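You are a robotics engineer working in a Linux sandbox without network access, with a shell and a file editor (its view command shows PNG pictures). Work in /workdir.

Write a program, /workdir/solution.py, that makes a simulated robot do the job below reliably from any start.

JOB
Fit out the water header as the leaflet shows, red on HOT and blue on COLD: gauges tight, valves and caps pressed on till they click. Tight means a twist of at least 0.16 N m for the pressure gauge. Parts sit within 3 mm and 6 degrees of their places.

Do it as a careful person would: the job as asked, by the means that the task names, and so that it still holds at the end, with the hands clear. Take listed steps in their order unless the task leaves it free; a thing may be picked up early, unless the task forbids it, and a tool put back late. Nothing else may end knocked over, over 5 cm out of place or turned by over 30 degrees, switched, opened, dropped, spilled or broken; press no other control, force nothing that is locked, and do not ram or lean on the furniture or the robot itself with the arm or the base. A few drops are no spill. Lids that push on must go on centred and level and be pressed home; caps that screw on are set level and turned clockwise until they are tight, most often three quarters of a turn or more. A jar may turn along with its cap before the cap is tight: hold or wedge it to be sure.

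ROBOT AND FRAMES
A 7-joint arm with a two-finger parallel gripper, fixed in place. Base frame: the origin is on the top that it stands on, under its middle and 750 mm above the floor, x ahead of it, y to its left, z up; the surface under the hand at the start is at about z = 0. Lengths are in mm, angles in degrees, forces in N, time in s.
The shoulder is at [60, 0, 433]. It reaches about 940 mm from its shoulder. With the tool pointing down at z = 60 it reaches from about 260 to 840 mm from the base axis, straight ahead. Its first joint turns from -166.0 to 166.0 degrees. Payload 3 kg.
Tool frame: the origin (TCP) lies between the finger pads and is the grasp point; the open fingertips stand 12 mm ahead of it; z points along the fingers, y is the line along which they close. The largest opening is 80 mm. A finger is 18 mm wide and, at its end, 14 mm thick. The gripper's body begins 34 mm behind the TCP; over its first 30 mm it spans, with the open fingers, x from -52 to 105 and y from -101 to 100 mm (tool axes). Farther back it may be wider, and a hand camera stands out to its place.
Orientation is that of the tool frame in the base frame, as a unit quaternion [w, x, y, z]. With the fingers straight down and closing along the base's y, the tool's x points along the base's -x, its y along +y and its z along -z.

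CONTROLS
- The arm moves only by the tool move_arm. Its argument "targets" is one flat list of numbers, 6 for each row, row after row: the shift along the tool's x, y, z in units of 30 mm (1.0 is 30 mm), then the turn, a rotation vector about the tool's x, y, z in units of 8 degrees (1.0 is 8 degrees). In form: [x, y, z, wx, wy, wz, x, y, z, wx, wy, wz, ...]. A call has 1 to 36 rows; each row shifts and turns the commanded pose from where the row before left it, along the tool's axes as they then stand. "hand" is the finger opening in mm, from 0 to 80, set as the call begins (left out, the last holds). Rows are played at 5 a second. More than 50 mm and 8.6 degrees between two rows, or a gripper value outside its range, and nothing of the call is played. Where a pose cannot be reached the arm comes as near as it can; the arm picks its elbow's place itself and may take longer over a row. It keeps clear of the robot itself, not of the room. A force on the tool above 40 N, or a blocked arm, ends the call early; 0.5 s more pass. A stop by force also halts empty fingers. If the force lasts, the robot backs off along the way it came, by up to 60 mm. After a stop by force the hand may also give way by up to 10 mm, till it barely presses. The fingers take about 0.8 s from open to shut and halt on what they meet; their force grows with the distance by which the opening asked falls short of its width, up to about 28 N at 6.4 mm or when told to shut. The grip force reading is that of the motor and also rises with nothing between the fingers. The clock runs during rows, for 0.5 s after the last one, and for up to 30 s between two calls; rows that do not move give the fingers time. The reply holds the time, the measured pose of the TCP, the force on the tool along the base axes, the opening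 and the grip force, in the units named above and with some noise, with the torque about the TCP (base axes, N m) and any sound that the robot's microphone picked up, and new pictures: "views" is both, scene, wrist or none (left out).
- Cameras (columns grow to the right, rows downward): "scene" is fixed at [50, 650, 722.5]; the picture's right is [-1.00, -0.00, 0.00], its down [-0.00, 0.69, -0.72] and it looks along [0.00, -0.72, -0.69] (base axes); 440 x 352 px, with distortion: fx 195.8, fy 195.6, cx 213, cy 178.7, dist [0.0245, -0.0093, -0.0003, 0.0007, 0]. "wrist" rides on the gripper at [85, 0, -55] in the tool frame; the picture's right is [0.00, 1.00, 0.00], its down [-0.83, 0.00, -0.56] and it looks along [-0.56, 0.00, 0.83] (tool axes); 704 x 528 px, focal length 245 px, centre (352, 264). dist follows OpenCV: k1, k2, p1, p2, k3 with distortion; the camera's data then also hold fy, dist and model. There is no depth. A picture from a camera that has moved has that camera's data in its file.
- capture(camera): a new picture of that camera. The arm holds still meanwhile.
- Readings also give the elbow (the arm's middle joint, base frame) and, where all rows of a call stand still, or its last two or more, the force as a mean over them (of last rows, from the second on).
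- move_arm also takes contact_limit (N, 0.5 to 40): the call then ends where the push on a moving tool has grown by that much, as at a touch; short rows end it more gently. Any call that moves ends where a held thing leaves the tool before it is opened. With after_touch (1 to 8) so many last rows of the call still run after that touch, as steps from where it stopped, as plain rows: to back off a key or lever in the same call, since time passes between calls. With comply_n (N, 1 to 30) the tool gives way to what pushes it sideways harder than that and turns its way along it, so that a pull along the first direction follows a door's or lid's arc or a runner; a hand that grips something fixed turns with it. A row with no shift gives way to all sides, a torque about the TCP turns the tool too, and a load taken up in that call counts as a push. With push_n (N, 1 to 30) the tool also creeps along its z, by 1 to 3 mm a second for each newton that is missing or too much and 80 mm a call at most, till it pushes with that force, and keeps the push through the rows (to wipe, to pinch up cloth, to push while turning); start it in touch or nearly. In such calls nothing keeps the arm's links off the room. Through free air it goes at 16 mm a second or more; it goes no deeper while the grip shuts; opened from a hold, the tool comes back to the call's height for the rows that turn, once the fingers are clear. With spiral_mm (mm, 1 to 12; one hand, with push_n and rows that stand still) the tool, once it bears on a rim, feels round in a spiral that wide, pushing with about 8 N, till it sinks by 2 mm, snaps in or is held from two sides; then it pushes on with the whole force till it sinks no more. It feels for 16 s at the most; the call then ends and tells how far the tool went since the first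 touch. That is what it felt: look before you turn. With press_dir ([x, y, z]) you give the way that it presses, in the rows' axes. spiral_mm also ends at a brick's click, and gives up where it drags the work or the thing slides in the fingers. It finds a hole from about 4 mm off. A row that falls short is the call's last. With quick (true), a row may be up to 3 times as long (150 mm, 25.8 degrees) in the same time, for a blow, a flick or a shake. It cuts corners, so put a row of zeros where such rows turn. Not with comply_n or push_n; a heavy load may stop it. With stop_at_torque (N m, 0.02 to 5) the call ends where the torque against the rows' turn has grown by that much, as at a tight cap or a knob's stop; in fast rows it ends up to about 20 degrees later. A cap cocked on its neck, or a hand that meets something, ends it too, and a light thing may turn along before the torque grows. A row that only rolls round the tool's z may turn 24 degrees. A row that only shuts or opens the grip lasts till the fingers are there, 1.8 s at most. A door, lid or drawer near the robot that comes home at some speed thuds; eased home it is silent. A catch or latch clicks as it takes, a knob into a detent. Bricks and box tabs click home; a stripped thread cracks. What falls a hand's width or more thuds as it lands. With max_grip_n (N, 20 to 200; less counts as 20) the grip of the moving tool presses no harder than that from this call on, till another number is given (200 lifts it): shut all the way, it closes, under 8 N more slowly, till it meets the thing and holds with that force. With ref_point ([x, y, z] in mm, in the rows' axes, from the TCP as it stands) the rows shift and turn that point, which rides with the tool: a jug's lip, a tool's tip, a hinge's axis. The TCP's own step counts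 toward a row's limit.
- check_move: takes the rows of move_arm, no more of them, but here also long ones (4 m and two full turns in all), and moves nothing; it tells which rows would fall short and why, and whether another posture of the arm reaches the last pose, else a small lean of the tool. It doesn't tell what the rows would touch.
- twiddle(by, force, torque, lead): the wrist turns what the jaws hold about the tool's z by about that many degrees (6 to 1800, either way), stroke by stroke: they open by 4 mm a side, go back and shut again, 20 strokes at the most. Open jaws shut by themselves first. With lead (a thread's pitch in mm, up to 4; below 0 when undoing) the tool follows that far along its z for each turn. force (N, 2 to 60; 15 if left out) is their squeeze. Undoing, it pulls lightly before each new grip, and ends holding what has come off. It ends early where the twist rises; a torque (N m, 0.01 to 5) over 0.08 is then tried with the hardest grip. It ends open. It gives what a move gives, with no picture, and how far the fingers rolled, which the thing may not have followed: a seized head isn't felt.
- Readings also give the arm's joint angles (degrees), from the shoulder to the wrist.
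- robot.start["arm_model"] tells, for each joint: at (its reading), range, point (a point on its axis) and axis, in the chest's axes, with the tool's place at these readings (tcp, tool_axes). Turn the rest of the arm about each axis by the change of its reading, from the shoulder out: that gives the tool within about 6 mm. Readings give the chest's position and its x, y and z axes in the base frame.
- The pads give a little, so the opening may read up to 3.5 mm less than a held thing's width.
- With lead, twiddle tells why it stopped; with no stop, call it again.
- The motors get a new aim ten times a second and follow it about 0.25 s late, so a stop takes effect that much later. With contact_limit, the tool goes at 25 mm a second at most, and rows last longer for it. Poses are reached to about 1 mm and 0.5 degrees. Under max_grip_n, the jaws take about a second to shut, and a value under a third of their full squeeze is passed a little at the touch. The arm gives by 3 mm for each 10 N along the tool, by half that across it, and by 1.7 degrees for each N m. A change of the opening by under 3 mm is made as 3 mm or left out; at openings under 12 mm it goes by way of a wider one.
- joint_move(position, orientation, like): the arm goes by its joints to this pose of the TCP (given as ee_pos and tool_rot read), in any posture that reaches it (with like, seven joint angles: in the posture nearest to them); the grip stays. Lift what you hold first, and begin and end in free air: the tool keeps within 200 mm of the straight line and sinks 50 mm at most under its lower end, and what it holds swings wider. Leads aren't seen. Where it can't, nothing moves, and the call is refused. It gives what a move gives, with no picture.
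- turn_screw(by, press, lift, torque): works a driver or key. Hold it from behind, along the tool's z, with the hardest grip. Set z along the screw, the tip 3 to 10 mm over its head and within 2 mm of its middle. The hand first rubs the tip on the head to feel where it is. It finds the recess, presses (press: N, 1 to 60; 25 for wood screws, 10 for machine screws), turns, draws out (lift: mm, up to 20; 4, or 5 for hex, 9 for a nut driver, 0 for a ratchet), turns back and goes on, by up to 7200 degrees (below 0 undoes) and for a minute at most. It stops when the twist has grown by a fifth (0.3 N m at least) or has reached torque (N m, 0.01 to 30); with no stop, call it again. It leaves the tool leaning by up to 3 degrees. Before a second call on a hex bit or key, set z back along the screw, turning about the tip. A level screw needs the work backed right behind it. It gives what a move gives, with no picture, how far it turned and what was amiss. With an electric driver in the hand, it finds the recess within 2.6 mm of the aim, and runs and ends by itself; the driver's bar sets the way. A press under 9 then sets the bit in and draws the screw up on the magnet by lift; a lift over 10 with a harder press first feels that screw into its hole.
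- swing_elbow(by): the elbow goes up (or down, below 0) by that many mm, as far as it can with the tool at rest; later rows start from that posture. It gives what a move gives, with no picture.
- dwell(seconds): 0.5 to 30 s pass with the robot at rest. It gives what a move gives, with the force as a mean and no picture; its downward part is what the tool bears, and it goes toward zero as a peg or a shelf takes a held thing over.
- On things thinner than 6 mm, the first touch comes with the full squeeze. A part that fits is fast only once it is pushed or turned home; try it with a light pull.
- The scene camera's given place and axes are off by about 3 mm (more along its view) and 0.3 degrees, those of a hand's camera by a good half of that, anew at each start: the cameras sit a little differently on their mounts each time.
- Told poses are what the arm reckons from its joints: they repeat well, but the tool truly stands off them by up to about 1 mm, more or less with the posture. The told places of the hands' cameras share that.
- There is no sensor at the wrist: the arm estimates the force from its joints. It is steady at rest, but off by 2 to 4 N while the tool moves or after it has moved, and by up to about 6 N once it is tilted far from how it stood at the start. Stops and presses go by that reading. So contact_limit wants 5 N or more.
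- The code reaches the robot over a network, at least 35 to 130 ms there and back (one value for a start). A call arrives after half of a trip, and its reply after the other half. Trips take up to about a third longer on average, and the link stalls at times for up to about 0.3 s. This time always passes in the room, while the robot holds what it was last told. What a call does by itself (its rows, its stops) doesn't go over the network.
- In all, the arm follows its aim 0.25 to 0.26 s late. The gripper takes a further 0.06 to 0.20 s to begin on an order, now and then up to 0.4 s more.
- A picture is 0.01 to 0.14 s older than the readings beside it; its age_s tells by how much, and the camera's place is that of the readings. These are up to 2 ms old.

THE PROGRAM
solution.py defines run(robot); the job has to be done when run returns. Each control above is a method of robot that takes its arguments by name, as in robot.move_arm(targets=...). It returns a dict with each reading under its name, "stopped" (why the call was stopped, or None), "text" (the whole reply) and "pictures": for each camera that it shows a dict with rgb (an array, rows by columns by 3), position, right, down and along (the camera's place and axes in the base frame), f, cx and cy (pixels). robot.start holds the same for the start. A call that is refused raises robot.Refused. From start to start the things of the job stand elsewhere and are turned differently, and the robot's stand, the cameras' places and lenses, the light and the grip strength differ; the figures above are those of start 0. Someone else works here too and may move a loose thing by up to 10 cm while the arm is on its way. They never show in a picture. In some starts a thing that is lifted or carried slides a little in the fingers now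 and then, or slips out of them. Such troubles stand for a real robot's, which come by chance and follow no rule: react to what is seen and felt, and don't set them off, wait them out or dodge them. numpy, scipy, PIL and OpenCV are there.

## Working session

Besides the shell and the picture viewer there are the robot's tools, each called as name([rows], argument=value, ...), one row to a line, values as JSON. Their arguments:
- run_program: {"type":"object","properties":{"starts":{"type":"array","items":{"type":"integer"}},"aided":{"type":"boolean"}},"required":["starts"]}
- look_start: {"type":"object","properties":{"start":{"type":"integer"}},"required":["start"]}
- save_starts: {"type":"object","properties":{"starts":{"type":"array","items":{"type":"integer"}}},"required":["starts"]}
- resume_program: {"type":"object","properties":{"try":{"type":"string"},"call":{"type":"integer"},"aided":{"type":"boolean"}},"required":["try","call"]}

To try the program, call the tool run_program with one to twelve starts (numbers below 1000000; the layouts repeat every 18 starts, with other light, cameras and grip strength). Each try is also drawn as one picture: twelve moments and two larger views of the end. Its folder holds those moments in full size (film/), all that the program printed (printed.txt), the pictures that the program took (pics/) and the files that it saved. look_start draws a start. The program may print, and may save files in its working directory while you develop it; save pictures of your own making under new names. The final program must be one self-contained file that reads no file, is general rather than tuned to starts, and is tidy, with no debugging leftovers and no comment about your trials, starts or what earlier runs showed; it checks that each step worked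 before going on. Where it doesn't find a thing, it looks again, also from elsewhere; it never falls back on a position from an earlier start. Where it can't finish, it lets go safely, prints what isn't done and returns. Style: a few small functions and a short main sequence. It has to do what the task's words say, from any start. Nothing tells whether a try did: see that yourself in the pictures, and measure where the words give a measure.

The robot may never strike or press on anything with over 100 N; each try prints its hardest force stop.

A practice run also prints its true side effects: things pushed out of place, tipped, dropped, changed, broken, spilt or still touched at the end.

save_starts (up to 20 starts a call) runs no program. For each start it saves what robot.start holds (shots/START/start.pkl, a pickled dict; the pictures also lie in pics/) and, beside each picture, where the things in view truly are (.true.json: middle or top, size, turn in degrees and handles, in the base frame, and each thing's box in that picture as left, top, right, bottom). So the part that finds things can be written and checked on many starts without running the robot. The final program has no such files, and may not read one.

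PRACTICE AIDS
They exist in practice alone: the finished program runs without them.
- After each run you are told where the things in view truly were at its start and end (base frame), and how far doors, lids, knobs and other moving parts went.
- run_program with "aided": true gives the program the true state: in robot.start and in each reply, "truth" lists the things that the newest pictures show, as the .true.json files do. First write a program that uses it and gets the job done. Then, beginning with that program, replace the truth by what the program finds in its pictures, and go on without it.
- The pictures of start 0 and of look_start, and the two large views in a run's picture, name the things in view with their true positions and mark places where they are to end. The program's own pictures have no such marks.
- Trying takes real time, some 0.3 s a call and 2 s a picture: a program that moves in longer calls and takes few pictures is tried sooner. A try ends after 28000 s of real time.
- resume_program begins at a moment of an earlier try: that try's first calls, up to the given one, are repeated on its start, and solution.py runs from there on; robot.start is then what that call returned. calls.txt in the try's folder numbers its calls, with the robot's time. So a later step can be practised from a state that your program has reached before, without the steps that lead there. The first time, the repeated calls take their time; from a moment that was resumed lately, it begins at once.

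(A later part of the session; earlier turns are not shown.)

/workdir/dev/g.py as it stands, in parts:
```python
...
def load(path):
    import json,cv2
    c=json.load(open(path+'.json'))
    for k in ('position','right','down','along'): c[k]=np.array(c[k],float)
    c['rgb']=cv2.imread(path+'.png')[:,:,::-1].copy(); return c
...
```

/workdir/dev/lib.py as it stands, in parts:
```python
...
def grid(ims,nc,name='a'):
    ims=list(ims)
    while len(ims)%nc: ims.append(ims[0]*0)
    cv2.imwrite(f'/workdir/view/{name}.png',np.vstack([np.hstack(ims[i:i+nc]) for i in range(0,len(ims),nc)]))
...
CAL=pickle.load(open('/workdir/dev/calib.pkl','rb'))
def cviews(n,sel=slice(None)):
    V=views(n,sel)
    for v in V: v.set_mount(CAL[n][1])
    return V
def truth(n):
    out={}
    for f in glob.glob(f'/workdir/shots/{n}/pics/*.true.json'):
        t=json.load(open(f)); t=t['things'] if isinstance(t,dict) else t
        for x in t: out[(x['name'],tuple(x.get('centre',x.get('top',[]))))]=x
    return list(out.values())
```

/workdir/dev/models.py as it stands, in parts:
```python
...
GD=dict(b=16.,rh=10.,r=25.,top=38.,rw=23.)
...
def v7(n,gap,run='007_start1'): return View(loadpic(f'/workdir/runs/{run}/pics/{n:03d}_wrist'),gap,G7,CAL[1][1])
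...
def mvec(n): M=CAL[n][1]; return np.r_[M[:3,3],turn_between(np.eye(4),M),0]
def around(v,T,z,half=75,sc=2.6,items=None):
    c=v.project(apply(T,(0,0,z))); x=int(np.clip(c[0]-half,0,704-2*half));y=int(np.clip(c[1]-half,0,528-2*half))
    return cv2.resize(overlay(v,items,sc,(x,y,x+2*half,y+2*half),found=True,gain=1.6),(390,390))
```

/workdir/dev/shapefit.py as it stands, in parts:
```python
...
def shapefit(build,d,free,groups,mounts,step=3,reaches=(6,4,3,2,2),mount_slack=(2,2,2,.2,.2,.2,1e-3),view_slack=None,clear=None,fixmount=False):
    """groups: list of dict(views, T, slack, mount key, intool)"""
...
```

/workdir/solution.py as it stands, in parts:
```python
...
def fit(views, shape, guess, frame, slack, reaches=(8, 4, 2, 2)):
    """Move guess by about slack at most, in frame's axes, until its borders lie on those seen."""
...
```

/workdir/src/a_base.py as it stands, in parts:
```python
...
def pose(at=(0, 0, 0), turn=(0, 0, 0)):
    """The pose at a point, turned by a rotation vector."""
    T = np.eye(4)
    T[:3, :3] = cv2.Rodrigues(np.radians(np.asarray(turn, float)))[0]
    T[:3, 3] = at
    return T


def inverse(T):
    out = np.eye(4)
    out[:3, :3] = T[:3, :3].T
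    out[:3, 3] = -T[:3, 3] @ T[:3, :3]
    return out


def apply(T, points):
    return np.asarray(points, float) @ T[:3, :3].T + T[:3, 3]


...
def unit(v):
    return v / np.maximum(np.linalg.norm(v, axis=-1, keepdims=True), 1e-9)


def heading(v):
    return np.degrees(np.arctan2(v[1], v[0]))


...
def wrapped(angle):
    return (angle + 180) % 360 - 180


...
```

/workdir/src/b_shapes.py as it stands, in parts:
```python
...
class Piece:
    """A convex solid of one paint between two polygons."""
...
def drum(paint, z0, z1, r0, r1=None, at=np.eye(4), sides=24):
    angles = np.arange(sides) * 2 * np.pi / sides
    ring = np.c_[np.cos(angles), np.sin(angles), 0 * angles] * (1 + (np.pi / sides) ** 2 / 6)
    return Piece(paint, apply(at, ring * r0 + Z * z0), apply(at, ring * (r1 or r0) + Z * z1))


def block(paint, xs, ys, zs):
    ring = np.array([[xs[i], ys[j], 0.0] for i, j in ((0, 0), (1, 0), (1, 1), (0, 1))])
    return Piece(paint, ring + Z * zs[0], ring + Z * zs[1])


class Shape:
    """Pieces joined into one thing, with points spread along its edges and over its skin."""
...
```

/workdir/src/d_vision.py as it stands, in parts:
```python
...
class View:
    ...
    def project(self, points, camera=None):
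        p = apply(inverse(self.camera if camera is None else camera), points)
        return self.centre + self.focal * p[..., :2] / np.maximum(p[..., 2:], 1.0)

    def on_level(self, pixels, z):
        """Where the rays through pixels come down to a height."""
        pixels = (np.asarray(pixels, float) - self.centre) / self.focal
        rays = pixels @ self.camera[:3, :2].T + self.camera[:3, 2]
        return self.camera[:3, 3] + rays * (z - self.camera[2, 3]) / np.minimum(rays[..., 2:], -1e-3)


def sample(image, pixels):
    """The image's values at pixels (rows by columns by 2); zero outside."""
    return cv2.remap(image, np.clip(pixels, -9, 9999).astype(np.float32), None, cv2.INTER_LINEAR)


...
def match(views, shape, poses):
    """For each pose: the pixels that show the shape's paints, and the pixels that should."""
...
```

View /workdir/view/a.png

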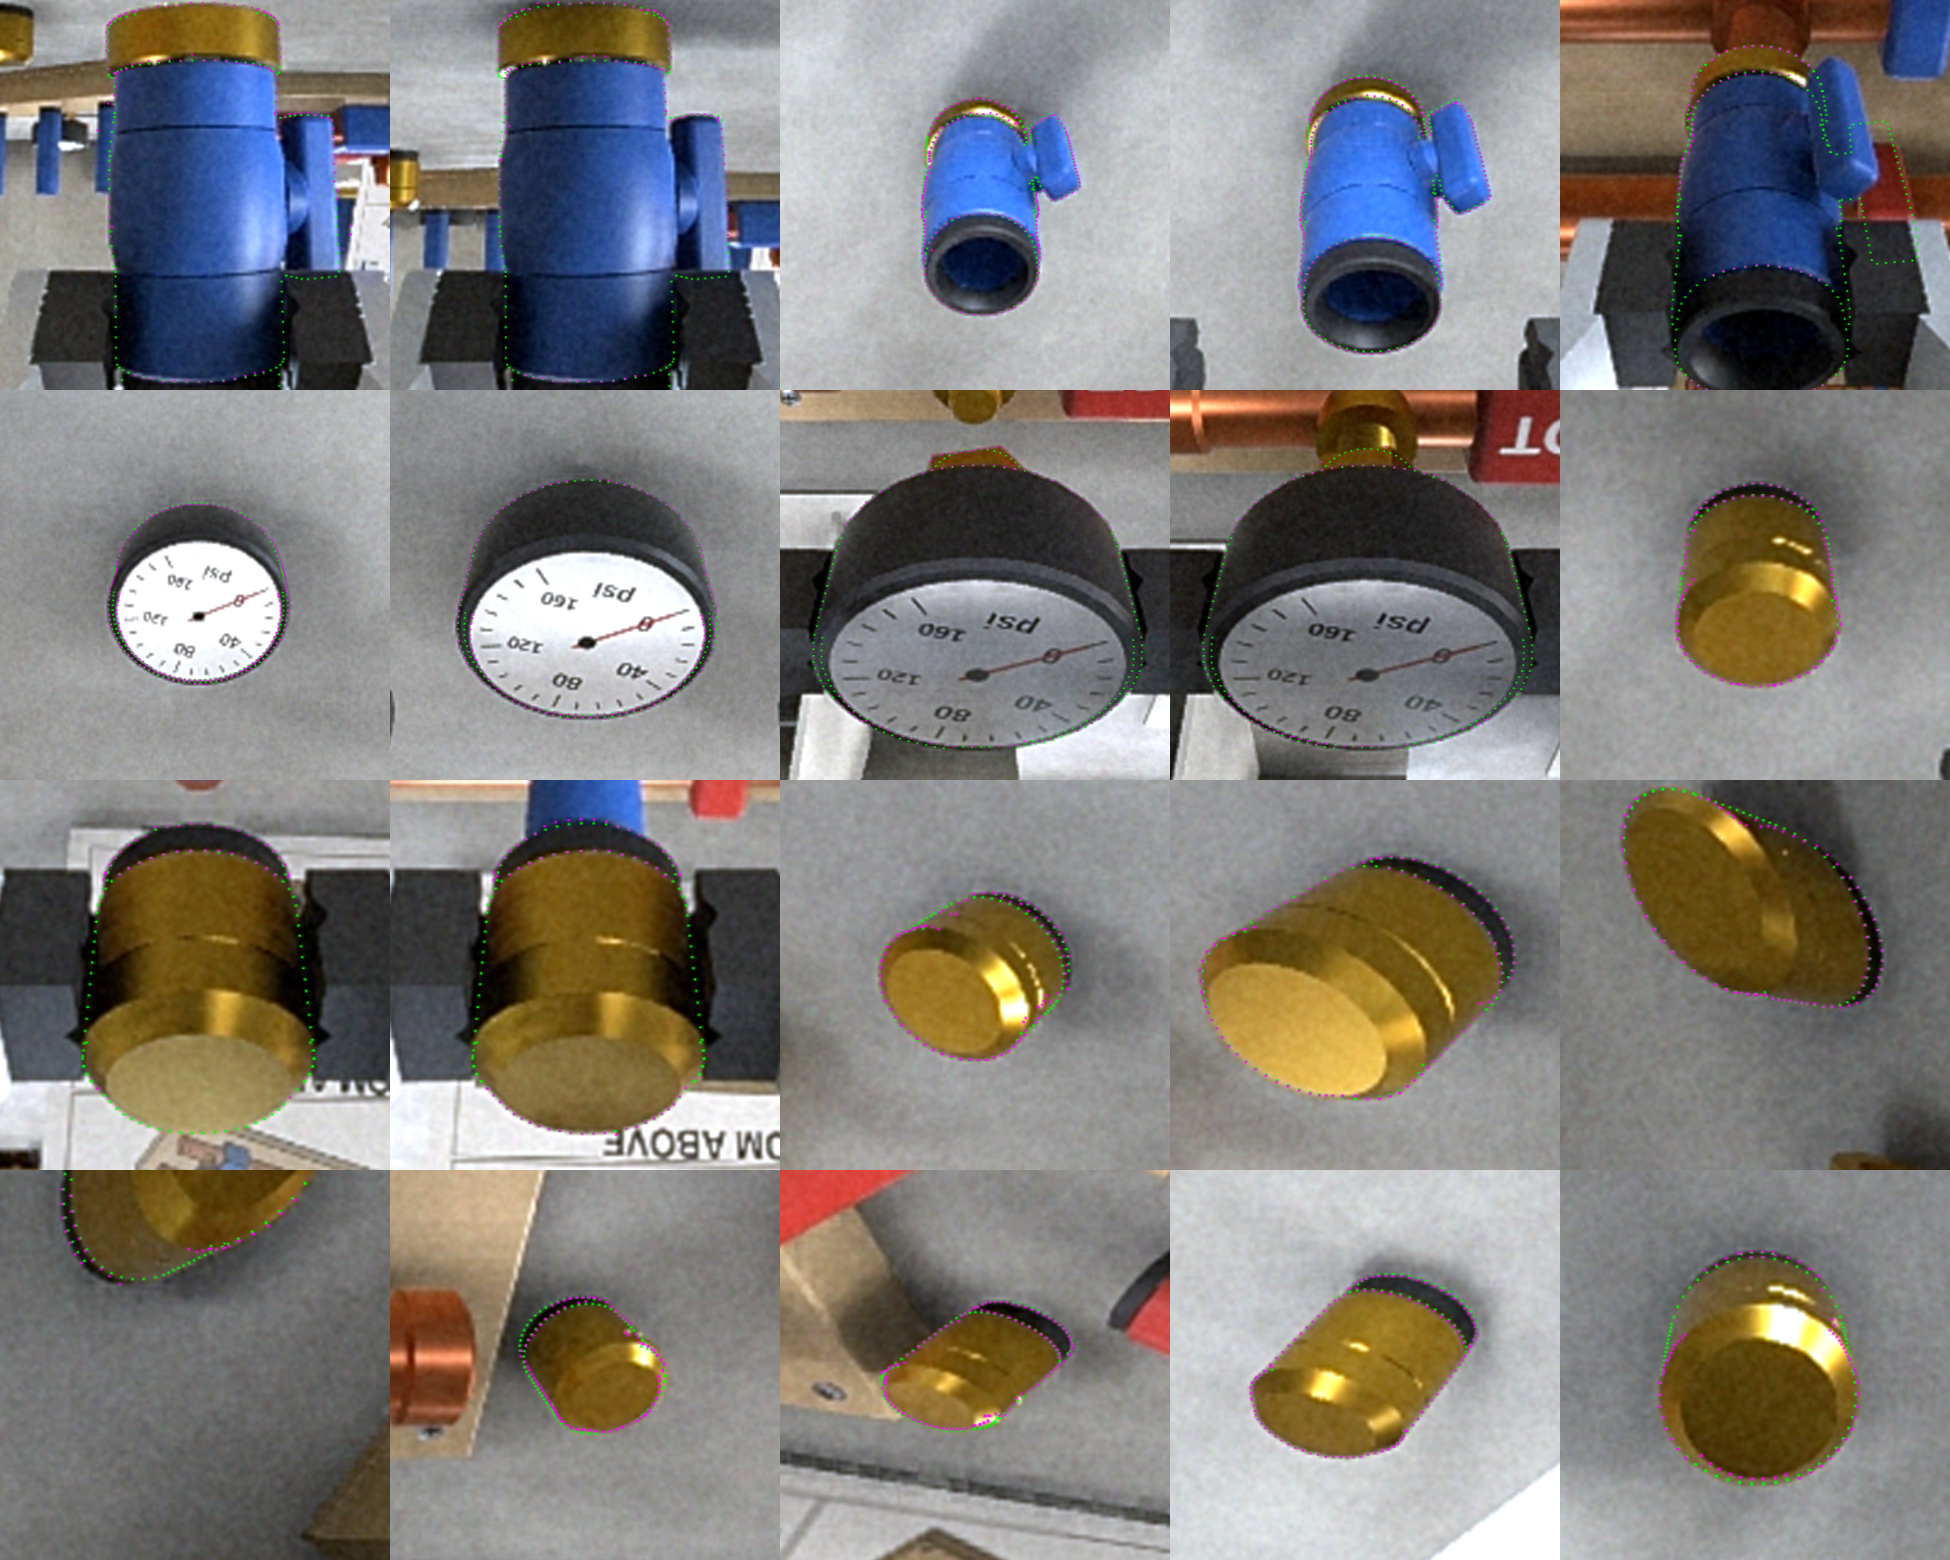

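```bash
cd /workdir; cat > dev/t12.py <<'E'
exec(open('/workdir/dev/lib.py').read())
for n in range(18):
    H=CAL[n][0]
    for x in truth(n):
        if 'leaflet' in x['name'] or 'block' in x['name'] and n<2 or not any(k in x['name'] for k in('valve','stub','cap','gauge','leaflet','block')):
            print(n,x['name'],apply(inverse(H),x['centre']),x['size'],wrapped(x['yaw']-heading(H[:,0])).round(0),x.get('tilt'))
V=cviews(8,slice(1,8))
ims=[np.clip(v.rgb[:,:,::-1]*255*1.2,0,255).astype(np.uint8) for v in V]
grid([ims[i] for i in (0,1,2,3)],2)
E
python3 dev/t12.py
```

```text
(no output)
```

View /workdir/view/a.png

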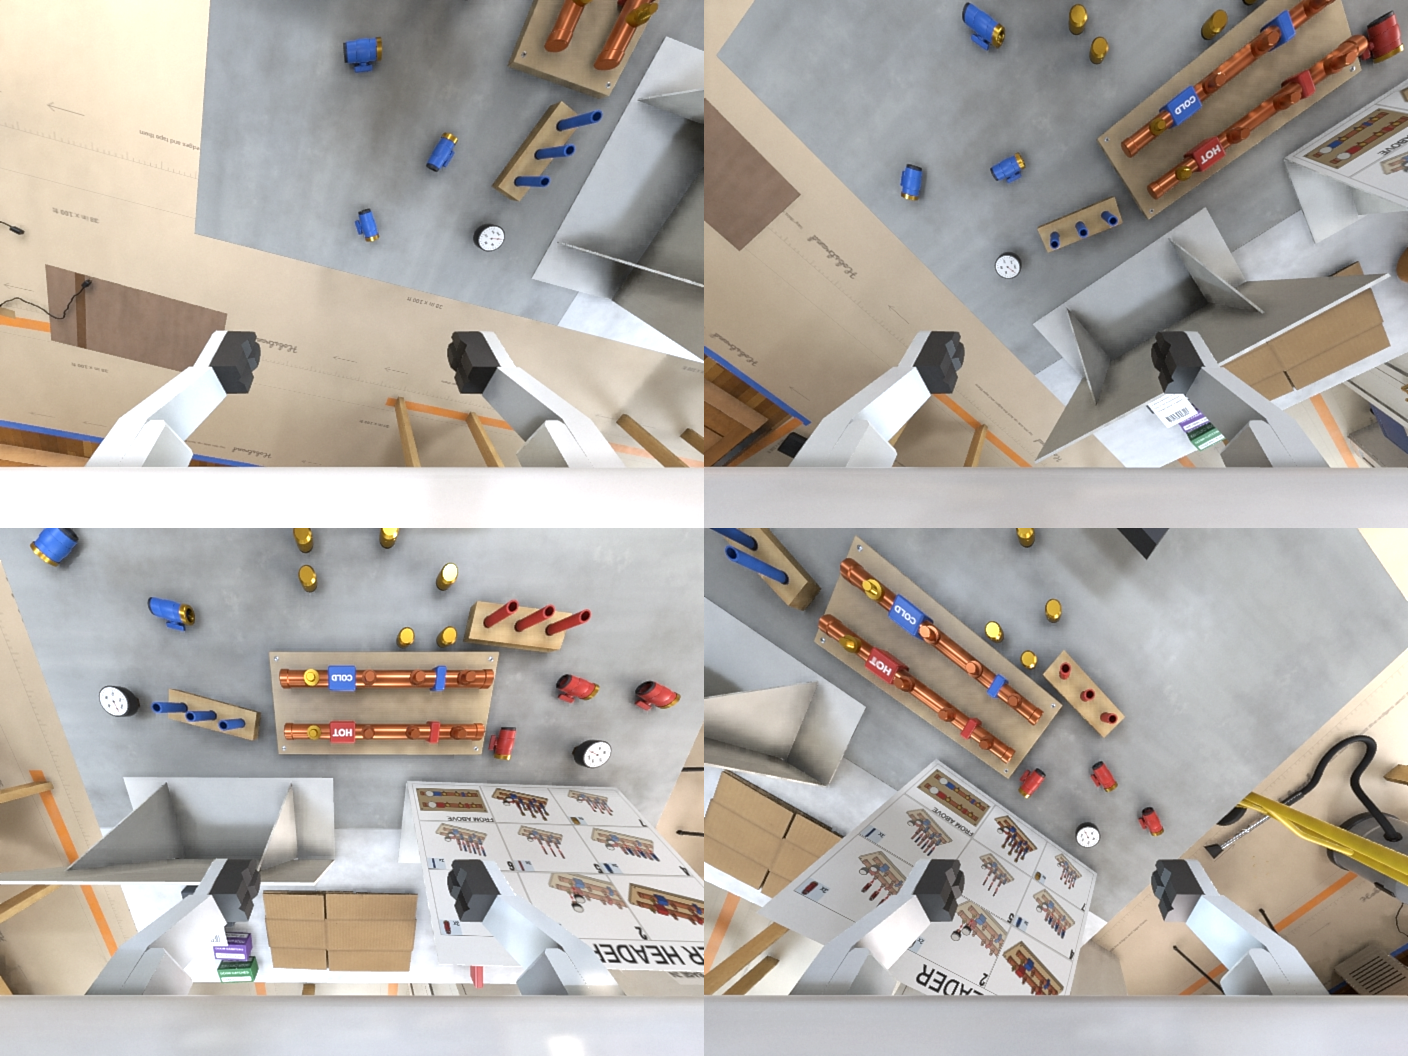

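```bash
cd /workdir; cat > dev/t13.py <<'E'
exec(open('/workdir/dev/lib.py').read())
V=cviews(8,slice(1,8)); H=CAL[8][0]
def tri(*obs):
    A=np.zeros((3,3));b=np.zeros(3)
    for i,p in obs:
        v=V[i];o=v.camera[:3,3];d=unit(v.camera[:3,:3]@np.r_[(np.array(p)-v.centre)/v.focal,1]);P=np.eye(3)-np.outer(d,d);A+=P;b+=P@o
    x=np.linalg.solve(A,b); return apply(inverse(H),x),[np.round(V[i].project(x)-p,0) for i,p in obs]
print('top right',tri((1,(684,275)),(2,(324,356))))
print('plate front right',tri((1,(502,208)),(2,(332,250)),(3,(161,178))))
print('plate front left',tri((1,(330,322)),(2,(124,250)),(0,(533,277))))
print('gusset top',tri((1,(558,313)),(2,(259,343))))
print('gusset foot',tri((1,(460,235)),(2,(294,257))))
print('panel foot right',tri((2,(333,331)),(3,(129,257))))
print('top left',apply(inverse(H),V[1].on_level((331,458),215)))
def ortho(n,z):
    H=CAL[n][0]; xs,ys=np.meshgrid(np.arange(-600,720,3.5),np.arange(400,-520,-3.5)); P=apply(H,np.dstack([xs,ys,0*xs+z]))
    acc=0;W=1e-9
    for v in cviews(n,slice(1,7)):
        px=v.project(P); w=sample(v.clear,px)*(1/np.linalg.norm(P-v.camera[:3,3],axis=2)*500)**30
        acc=acc+sample(v.rgb,px)*w[...,None];W=W+w
    im=np.clip(acc/W[...,None]*300,0,255).astype(np.uint8)[:,:,::-1].copy()
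    cv2.line(im,(0,int(250/3.5)),(999,int(250/3.5)),(0,255,0),1); cv2.putText(im,str(n),(5,250),0,.7,(0,255,255),2)
    b=apply(inverse(H),[[147,-130,0],[147,215,0],[-100,215,0],[-100,-130,0]]); cv2.polylines(im,[np.int32(np.c_[(b[:,0]+600)/3.5,(400-b[:,1])/3.5])],1,(255,0,255))
    return im
grid([ortho(n,0) for n in range(18)],5)
E
python3 dev/t13.py
```

```text
top right (array([131.68, 187.21, 254.16]), [array([-1., -1.]), array([-0.,  1.])])
plate front right (array([140.83, 135.48,   4.97]), [array([-1., -1.]), array([0., 0.]), array([-1.,  1.])])
plate front left (array([555.94, 135.26,   4.46]), [array([-0.,  1.]), array([ 0., -0.]), array([-0., -1.])])
gusset top (array([223.98, 208.2 , 203.01]), [array([-0., -1.]), array([-0.,  1.])])
gusset foot (array([223.2 , 153.92, -24.45]), [array([1., 2.]), array([ 1., -2.])])
panel foot right (array([146.52, 341.31, -24.39]), [array([-0., -1.]), array([-0.,  1.])])
top left [607.65 229.29 215.  ]
```

View /workdir/view/a.png

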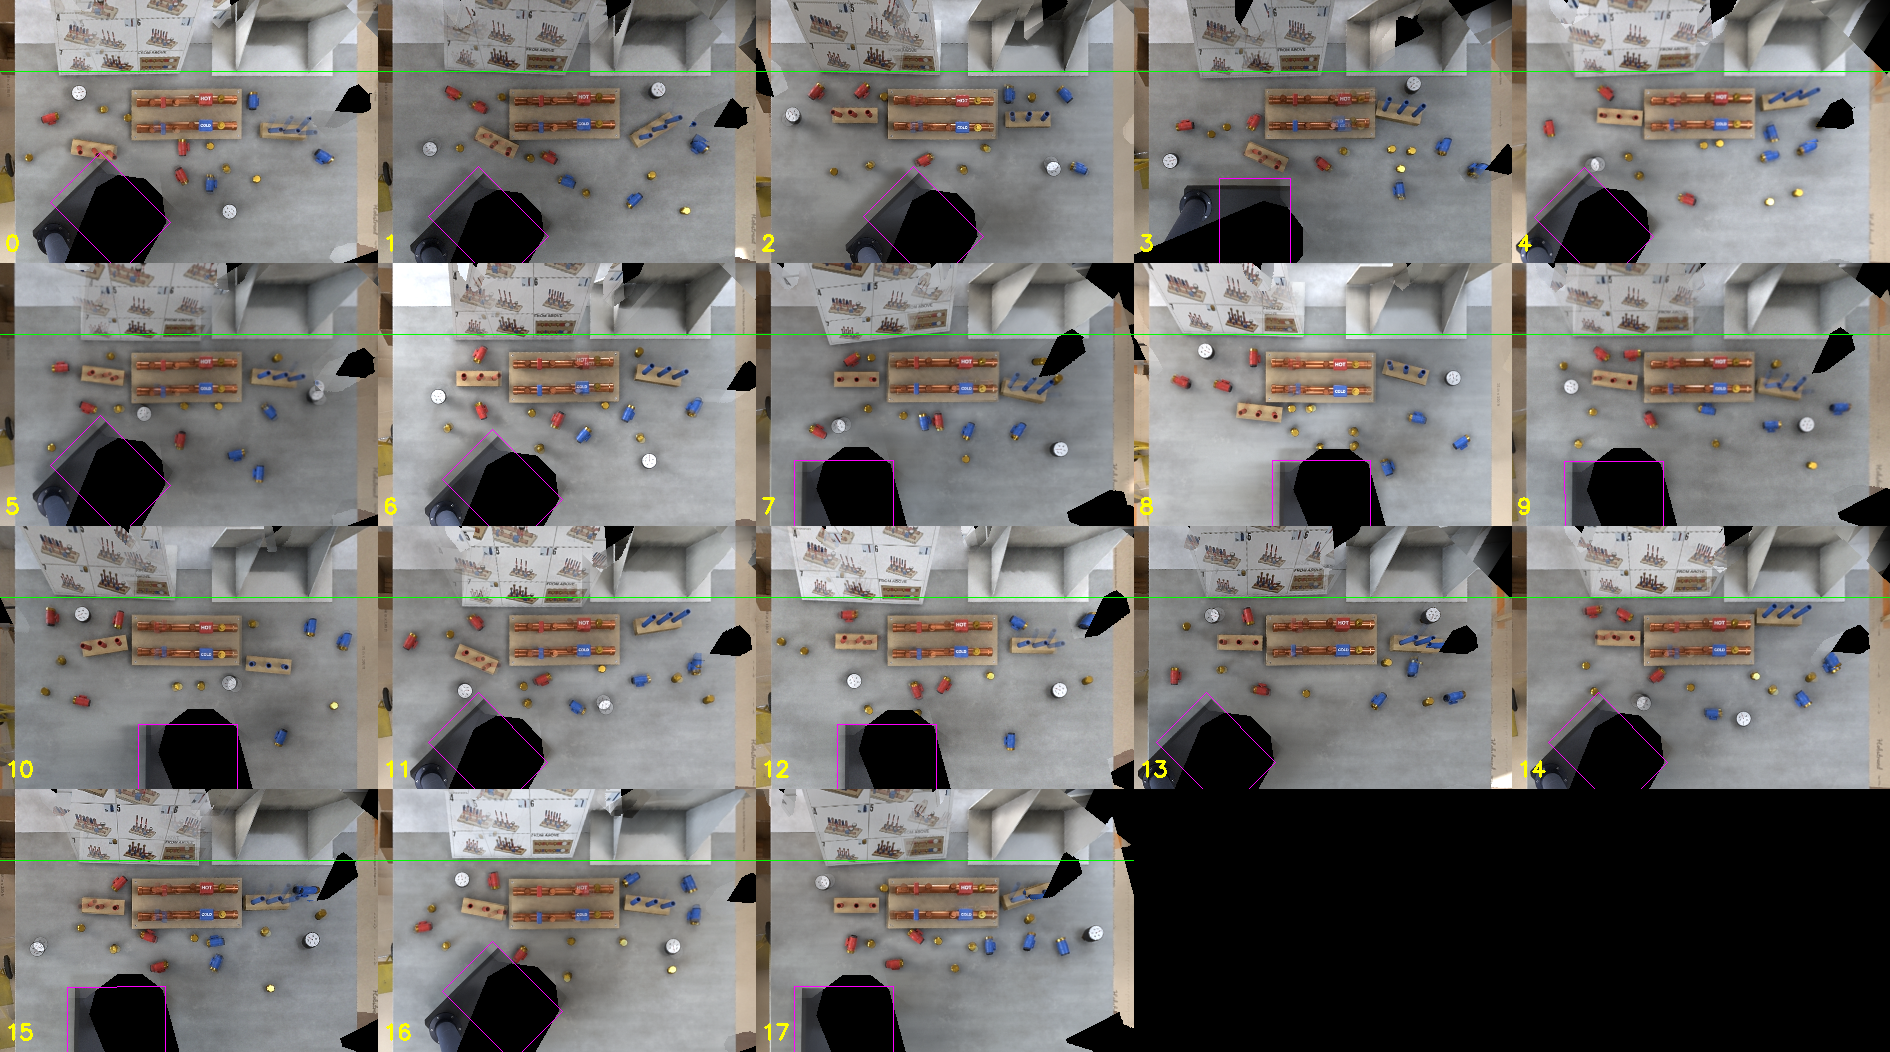

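```bash
cd /workdir; cat > dev/t14.py <<'E'
exec(open('/workdir/dev/lib.py').read()); exec(open('/workdir/dev/shapefit.py').read()); exec(open('/workdir/dev/models.py').read())
out=[]
def run(name,build,d,free,G,z,half=80):
    S=Shape(build(d))
    for g in G:
        g.update(slack=(3,3,.05,.01,.01,3)); g['T']=fit(g['views'],S,g['T'],g['T'],(5,5,.1,.01,.01,3))
    d=shapefit(build,d,free,G,{g['key']:mvec(g['key']) for g in G},step=1.5,reaches=(6,4,3,2,2),fixmount=True); print(name,d); S=Shape(build(d))
    for g in G:
        print(g['T'][:3,3])
        for v in g['views'][-2:]: out.append(around(v,g['T'],z,half,3,[(S,g['T'])]))
def gp(d): return [drum(BRASS,0,d['b'],d['rh']),drum(BLACK,d['b'],d['top'],d['r']),drum(WHITE,d['top']-1,d['top']+.05,d['rw'])]
G=[dict(views=[v7(3,80),v7(5,80)],T=pose((77,379,0)),key=1),dict(views=[v7(23,75),v7(26,75),v7(29,75),v7(31,80),v7(64,24),v7(66,24),v7(87,15),v7(78,50)],T=CAL[1][0]@pose((165,42,55.5)),key=1)]
for n,p in ((5,(268,123)),(13,(353,382))):
    T=pose((*p,0)); G.append(dict(views=[v for v in cviews(n,slice(2,13)) if match([v],Shape(gp(GD)),[T])[1][0]>900],T=T,key=n))
G[1]['T']=fit(G[1]['views'],Shape(gp(GD)),G[1]['T'],G[1]['T'],(3,3,3,.1,.1,.1)); print(apply(inverse(CAL[1][0]),G[1]['T'][:3,3]))
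run('gauge',gp,dict(GD),['b','r','top','rw'],G,25)
def rp(d): return [block(WOOD,(-d['l'],d['l']),(-d['w'],d['w']),(0,d['h']))]
RD=dict(l=75.,w=25.,h=24.); G=[]
for n,p,a in ((1,(255,235),-70),(8,(320,262),-96),(8,(456,-248),-105),(6,(237,378),-45)):
    T=pose((*p,0),Z*a); G.append(dict(views=[v for v in cviews(n,slice(2,13)) if match([v],Shape(rp(RD)),[T])[1][0]>2000],T=T,key=n))
run('rack',rp,RD,list(RD),G,12,120)
grid(out[:15],5)
E
OMP_NUM_THREADS=1 python3 dev/t14.py; python3 -c "
import pickle,pprint; s=pickle.load(open('/workdir/shots/1/start.pkl','rb')); print(s['arm_model']); print({k:v for k,v in s.items() if k not in('pictures','arm_model','text')})"
```

```text
[164.78  42.07  56.21]
6 2951 med 0.436 >1px 0.228
4 2862 med 0.383 >1px 0.194
3 2818 med 0.362 >1px 0.181
2 2726 med 0.337 >1px 0.158
2 2709 med 0.33 >1px 0.156
gauge {'b': 19.38, 'rh': 10.0, 'r': 24.42, 'top': 38.43, 'rw': 22.53}
[ 78.06 380.3   -0.11]
[599.05  82.07  56.19]
[268.19 123.2   -0.12]
[353.1  381.66   0.07]
6 5910 med 0.235 >1px 0.104
4 5863 med 0.216 >1px 0.09
3 5828 med 0.208 >1px 0.088
2 5749 med 0.199 >1px 0.076
2 5752 med 0.197 >1px 0.077
rack {'l': 74.84, 'w': 24.84, 'h': 24.18}
[254.71 234.42   0.05]
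[319.95 260.52  -0.01]
[ 455.67 -249.92   -0.07]
[237.17 377.63   0.22]
{'at': [49.55, 0.57, 0.2, 135.95, -0.02, 43.42, 49.77], 'range': [[-164.0, 164.0], [-99.0, 99.0], [-164.0, 164.0], [6.0, 174.0], [-164.0, 164.0], [-33.0, 179.0], [-209.0, 119.0]], 'point': [[60.0, 0.0, 0.0], [60.0, 0.0, 0.0], [62.0, 2.4, 316.0], [115.3, 65.4, 315.2], [324.7, 312.7, 93.3], [324.7, 312.7, 93.3], [381.7, 379.9, -13.6]], 'axis': [[0.0, 0.0, 1.0], [-0.7609, 0.6488, 0.0], [0.0064, 0.0076, 1.0], [-0.7632, 0.6462, 0.0], [0.4446, 0.5251, -0.7257], [-0.7634, 0.646, -0.0002], [0.0007, 0.0006, -1.0]], 'slides': [False, False, False, False, False, False, False], 'tcp': [381.7, 380.0, -113.6], 'tool_axes': [[-1.0, 0.0001, -0.0007], [0.0001, 1.0, 0.0006], [0.0007, 0.0006, -1.0]]}
{'stopped': None, 'time_s': 0.0, 'ee_pos': [381.6, 380.1, 319.3], 'tool_rot': [0.0, 0.0, 1.0, 0.0], 'wrist_force': [0.0, 0.0, 0.0], 'wrist_torque': [0.0, 0.0, 0.0], 'finger_gap': 80.0, 'finger_force': 0.1, 'joint angles': [49.5, 0.6, 0.2, 136.0, 0.0, 43.4, 49.8], 'elbow': [115.0, 64.8, 748.1], 'chest position': [-0.0, 0.0, 433.0], 'chest axes': [[1.0, 0.0002, 0.0], [-0.0002, 1.0, 0.0], [0.0, 0.0, 1.0]]}
```

View /workdir/view/a.png

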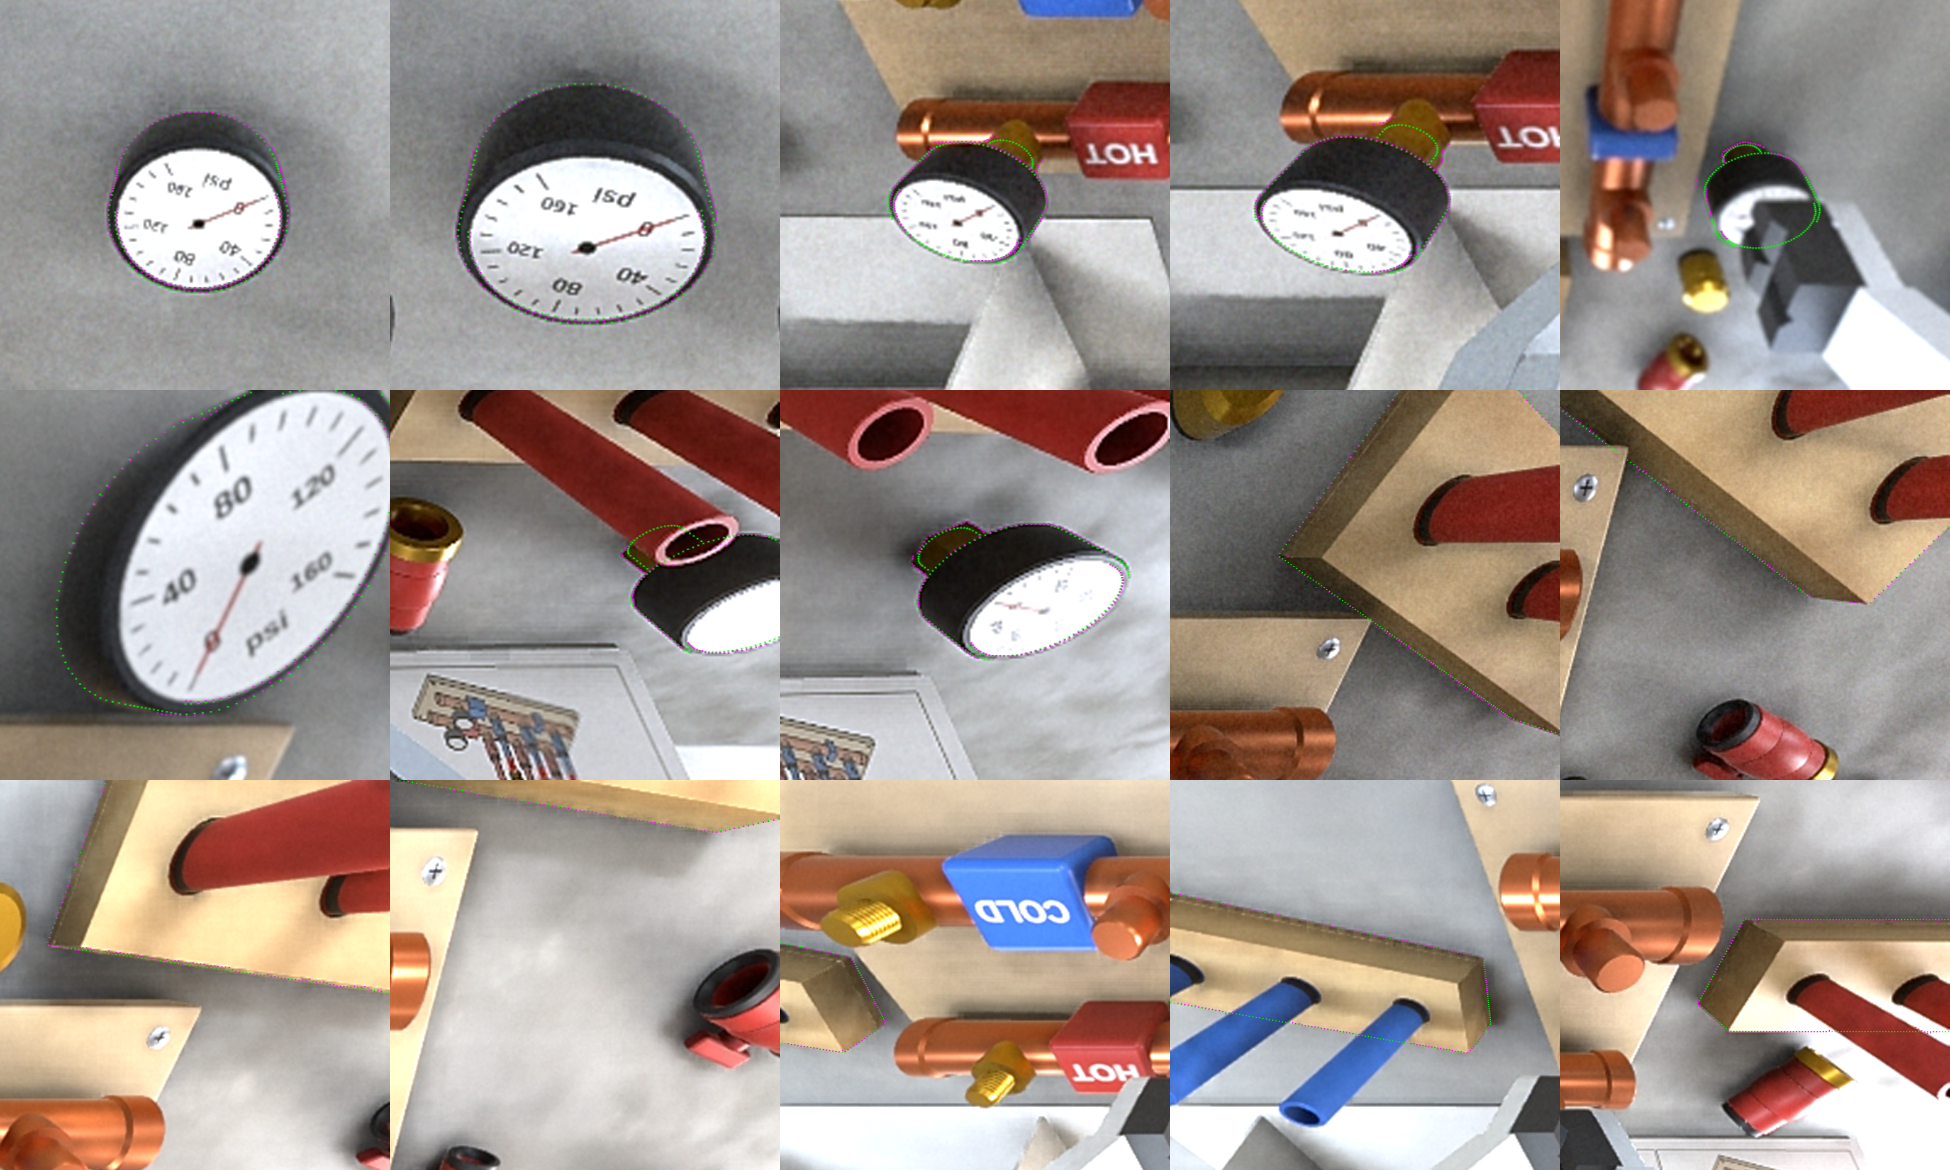

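```bash
cd /workdir; sed -i "s/^def gp(d).*/def gp(d): return [drum(BRASS,0,14,d['rh']),drum(BLACK,d['b']-2,d['b'],d['r']-3,d['r']),drum(BLACK,d['b'],34.5,d['r']),drum(BLACK,34.5,d['top']-1,d['rz']),drum(BLACK,d['top']-1,d['top'],d['rz'],d['rt']),drum(WHITE,d['top']-.5,d['top']+.05,d['rw'])]\nGD=dict(b=19.,rh=11.5,r=24.,top=38.,rw=22.5,rz=25.,rt=24.)/; s/\['b','r','top','rw'\]/['b','r','top','rw','rz','rt','rh']/; s/^run('rack.*//" dev/t14.py; OMP_NUM_THREADS=1 python3 dev/t14.py | tail -6
cat > src/c_models.py <<'E'


# ---------------------------------------------------------------- the things of the job

# The header's frame: origin between the middle spigots, x towards the gauges, y towards HOT.
SPIGOT_TOP, NIPPLE_TOP, NIPPLE_X, SPIGOT_XS = 72.5, 68.0, 165.0, (-75.0, 0.0, 75.0)
ROW_Y = {RED: 42.0, BLUE: -42.0}
BOARD = block(WOOD, (-139.7, 239.3), (-84.7, 84.7), (0, 18.1))
BENCH_X, BENCH_Y = (-545, 650), (-800, 135)


def header_shape():
    pieces = [BOARD]
    for paint, y in ROW_Y.items():
        along, nipple = pose((0, y, 36.2), Y * 90), pose((NIPPLE_X, y, 0))
        pieces += [drum(COPPER, *size, at=along)
                   for size in ((-121, 216, 13.1), (-121.1, -109.2, 14.6), (204.1, 216.1, 14.6))]
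        pieces += [block(paint, xs, (y - 16.8, y + 16.8), (18, 50.7)) for xs in ((-45.2, -30.8), (96.8, 139.3))]
        pieces += [drum(BRASS, 42, 56.5, 11.4, at=nipple), drum(BRASS, 56.5, NIPPLE_TOP, 5.8, at=nipple)]
        for spigot in (pose((x, y, 0)) for x in SPIGOT_XS):
            pieces += [drum(COPPER, 42, 56.5, 11.4, at=spigot), drum(COPPER, 56.5, SPIGOT_TOP, 7.7, at=spigot)]
    return Shape(pieces, 3, 6)


def easel(xs, foot, top):
    """The room taken by a sign behind the header; its front runs from y = foot up to y = top."""
    return Piece(WHITE, block(WHITE, xs, (foot, 400), (0, 0)).corners[:4],
                 block(WHITE, xs, (top, 400), (260, 260)).corners[:4])


HEADER = header_shape()
SIGNS = Shape([easel((-450, 110), 118, 262), easel((128, 570), 134, 185)], 500, 12)
ROBOT_STAND = Shape([block(BLACK, (-200, 147), (-130, 215), (60, 100))], 500, 10)


class Kind:
    """A sort of thing: its shape, the ways it rests (tilt, roll) and where the pads hold it."""

    def __init__(self, name, paint, pieces, stances, width=0.0, hold=0.0):
        self.name, self.paint, self.stances, self.width, self.hold = name, paint, stances, width, hold
        self.shape, self.sketch = Shape(pieces), Shape(pieces, 500, 9, 12)
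        self.corners = np.vstack([piece.corners for piece in pieces])
        self.length = self.corners[:, 2].max()
        self.middle = Z * self.length / 2


def valve(name, paint):
    profile = ((8.4, 12.7), (15.5, 12.7), (21.4, 13.65), (32.7, 13.65), (38.7, 12.7), (52.1, 12.7))
    pieces = [drum(paint, z0, z1, r0, r1) for (z0, r0), (z1, r1) in zip(profile, profile[1:])]
    pieces += [drum(BRASS, 0, 1, 12.7, 13.7), drum(BRASS, 1, 8.4, 13.7), drum(BLACK, 52.1, 57, 11.85),
               drum(paint, 12, 18, 4, at=pose(Z * 28, Y * 90), sides=12),
               block(paint, (17.5, 24.3), (-3.1, 3.1), (14.9, 41.5))]
    return Kind(name, paint, pieces, ((90, 65), (90, -65), (0, 0), (180, 0)), 25, 48.5)


def stub(name, paint):
    return Kind(name, paint, [drum(paint, 0, 80, 7.85)], ((0, 0), (90, 0)), 16, 69)


VALVES = {RED: valve("red valve", RED), BLUE: valve("blue valve", BLUE)}
STUBS = {RED: stub("red stub", RED), BLUE: stub("blue stub", BLUE)}
CAP = Kind("cap", BRASS, [drum(BLACK, 0, 5.1, 12), drum(BRASS, 5.1, 24.2, 12.9), drum(BRASS, 24.2, 27.2, 12.9, 10)],
           ((0, 0), (90, 0), (180, 0)), 26, 16.5)
GAUGE = Kind("gauge", WHITE, [drum(BRASS, 0, 17, 11.5), drum(BLACK, 17, 19, 21, 24), drum(BLACK, 19, 34.5, 24),
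                              drum(BLACK, 34.5, 37, 25), drum(BLACK, 37, 38, 25, 24), drum(WHITE, 37.5, 38.05, 22.5)],
             ((0, 0), (40, 0), (90, 0), (180, 0)), 50, 28.3)
RACK = Kind("rack", WOOD, [block(WOOD, (-75, 75), (-25, 25), (0, 24))], ((0, 0),))
KINDS = [GAUGE, *VALVES.values(), *STUBS.values(), CAP, RACK]
E
```

```text
2 5074 med 0.307 >1px 0.14
gauge {'b': 19.32, 'rh': 12.12, 'r': 24.53, 'top': 38.81, 'rw': 22.08, 'rz': 24.6, 'rt': 22.78}
[ 78.07 380.37   0.13]
[599.09  82.    56.42]
[268.16 123.3    0.05]
[353.08 381.7    0.25]
```

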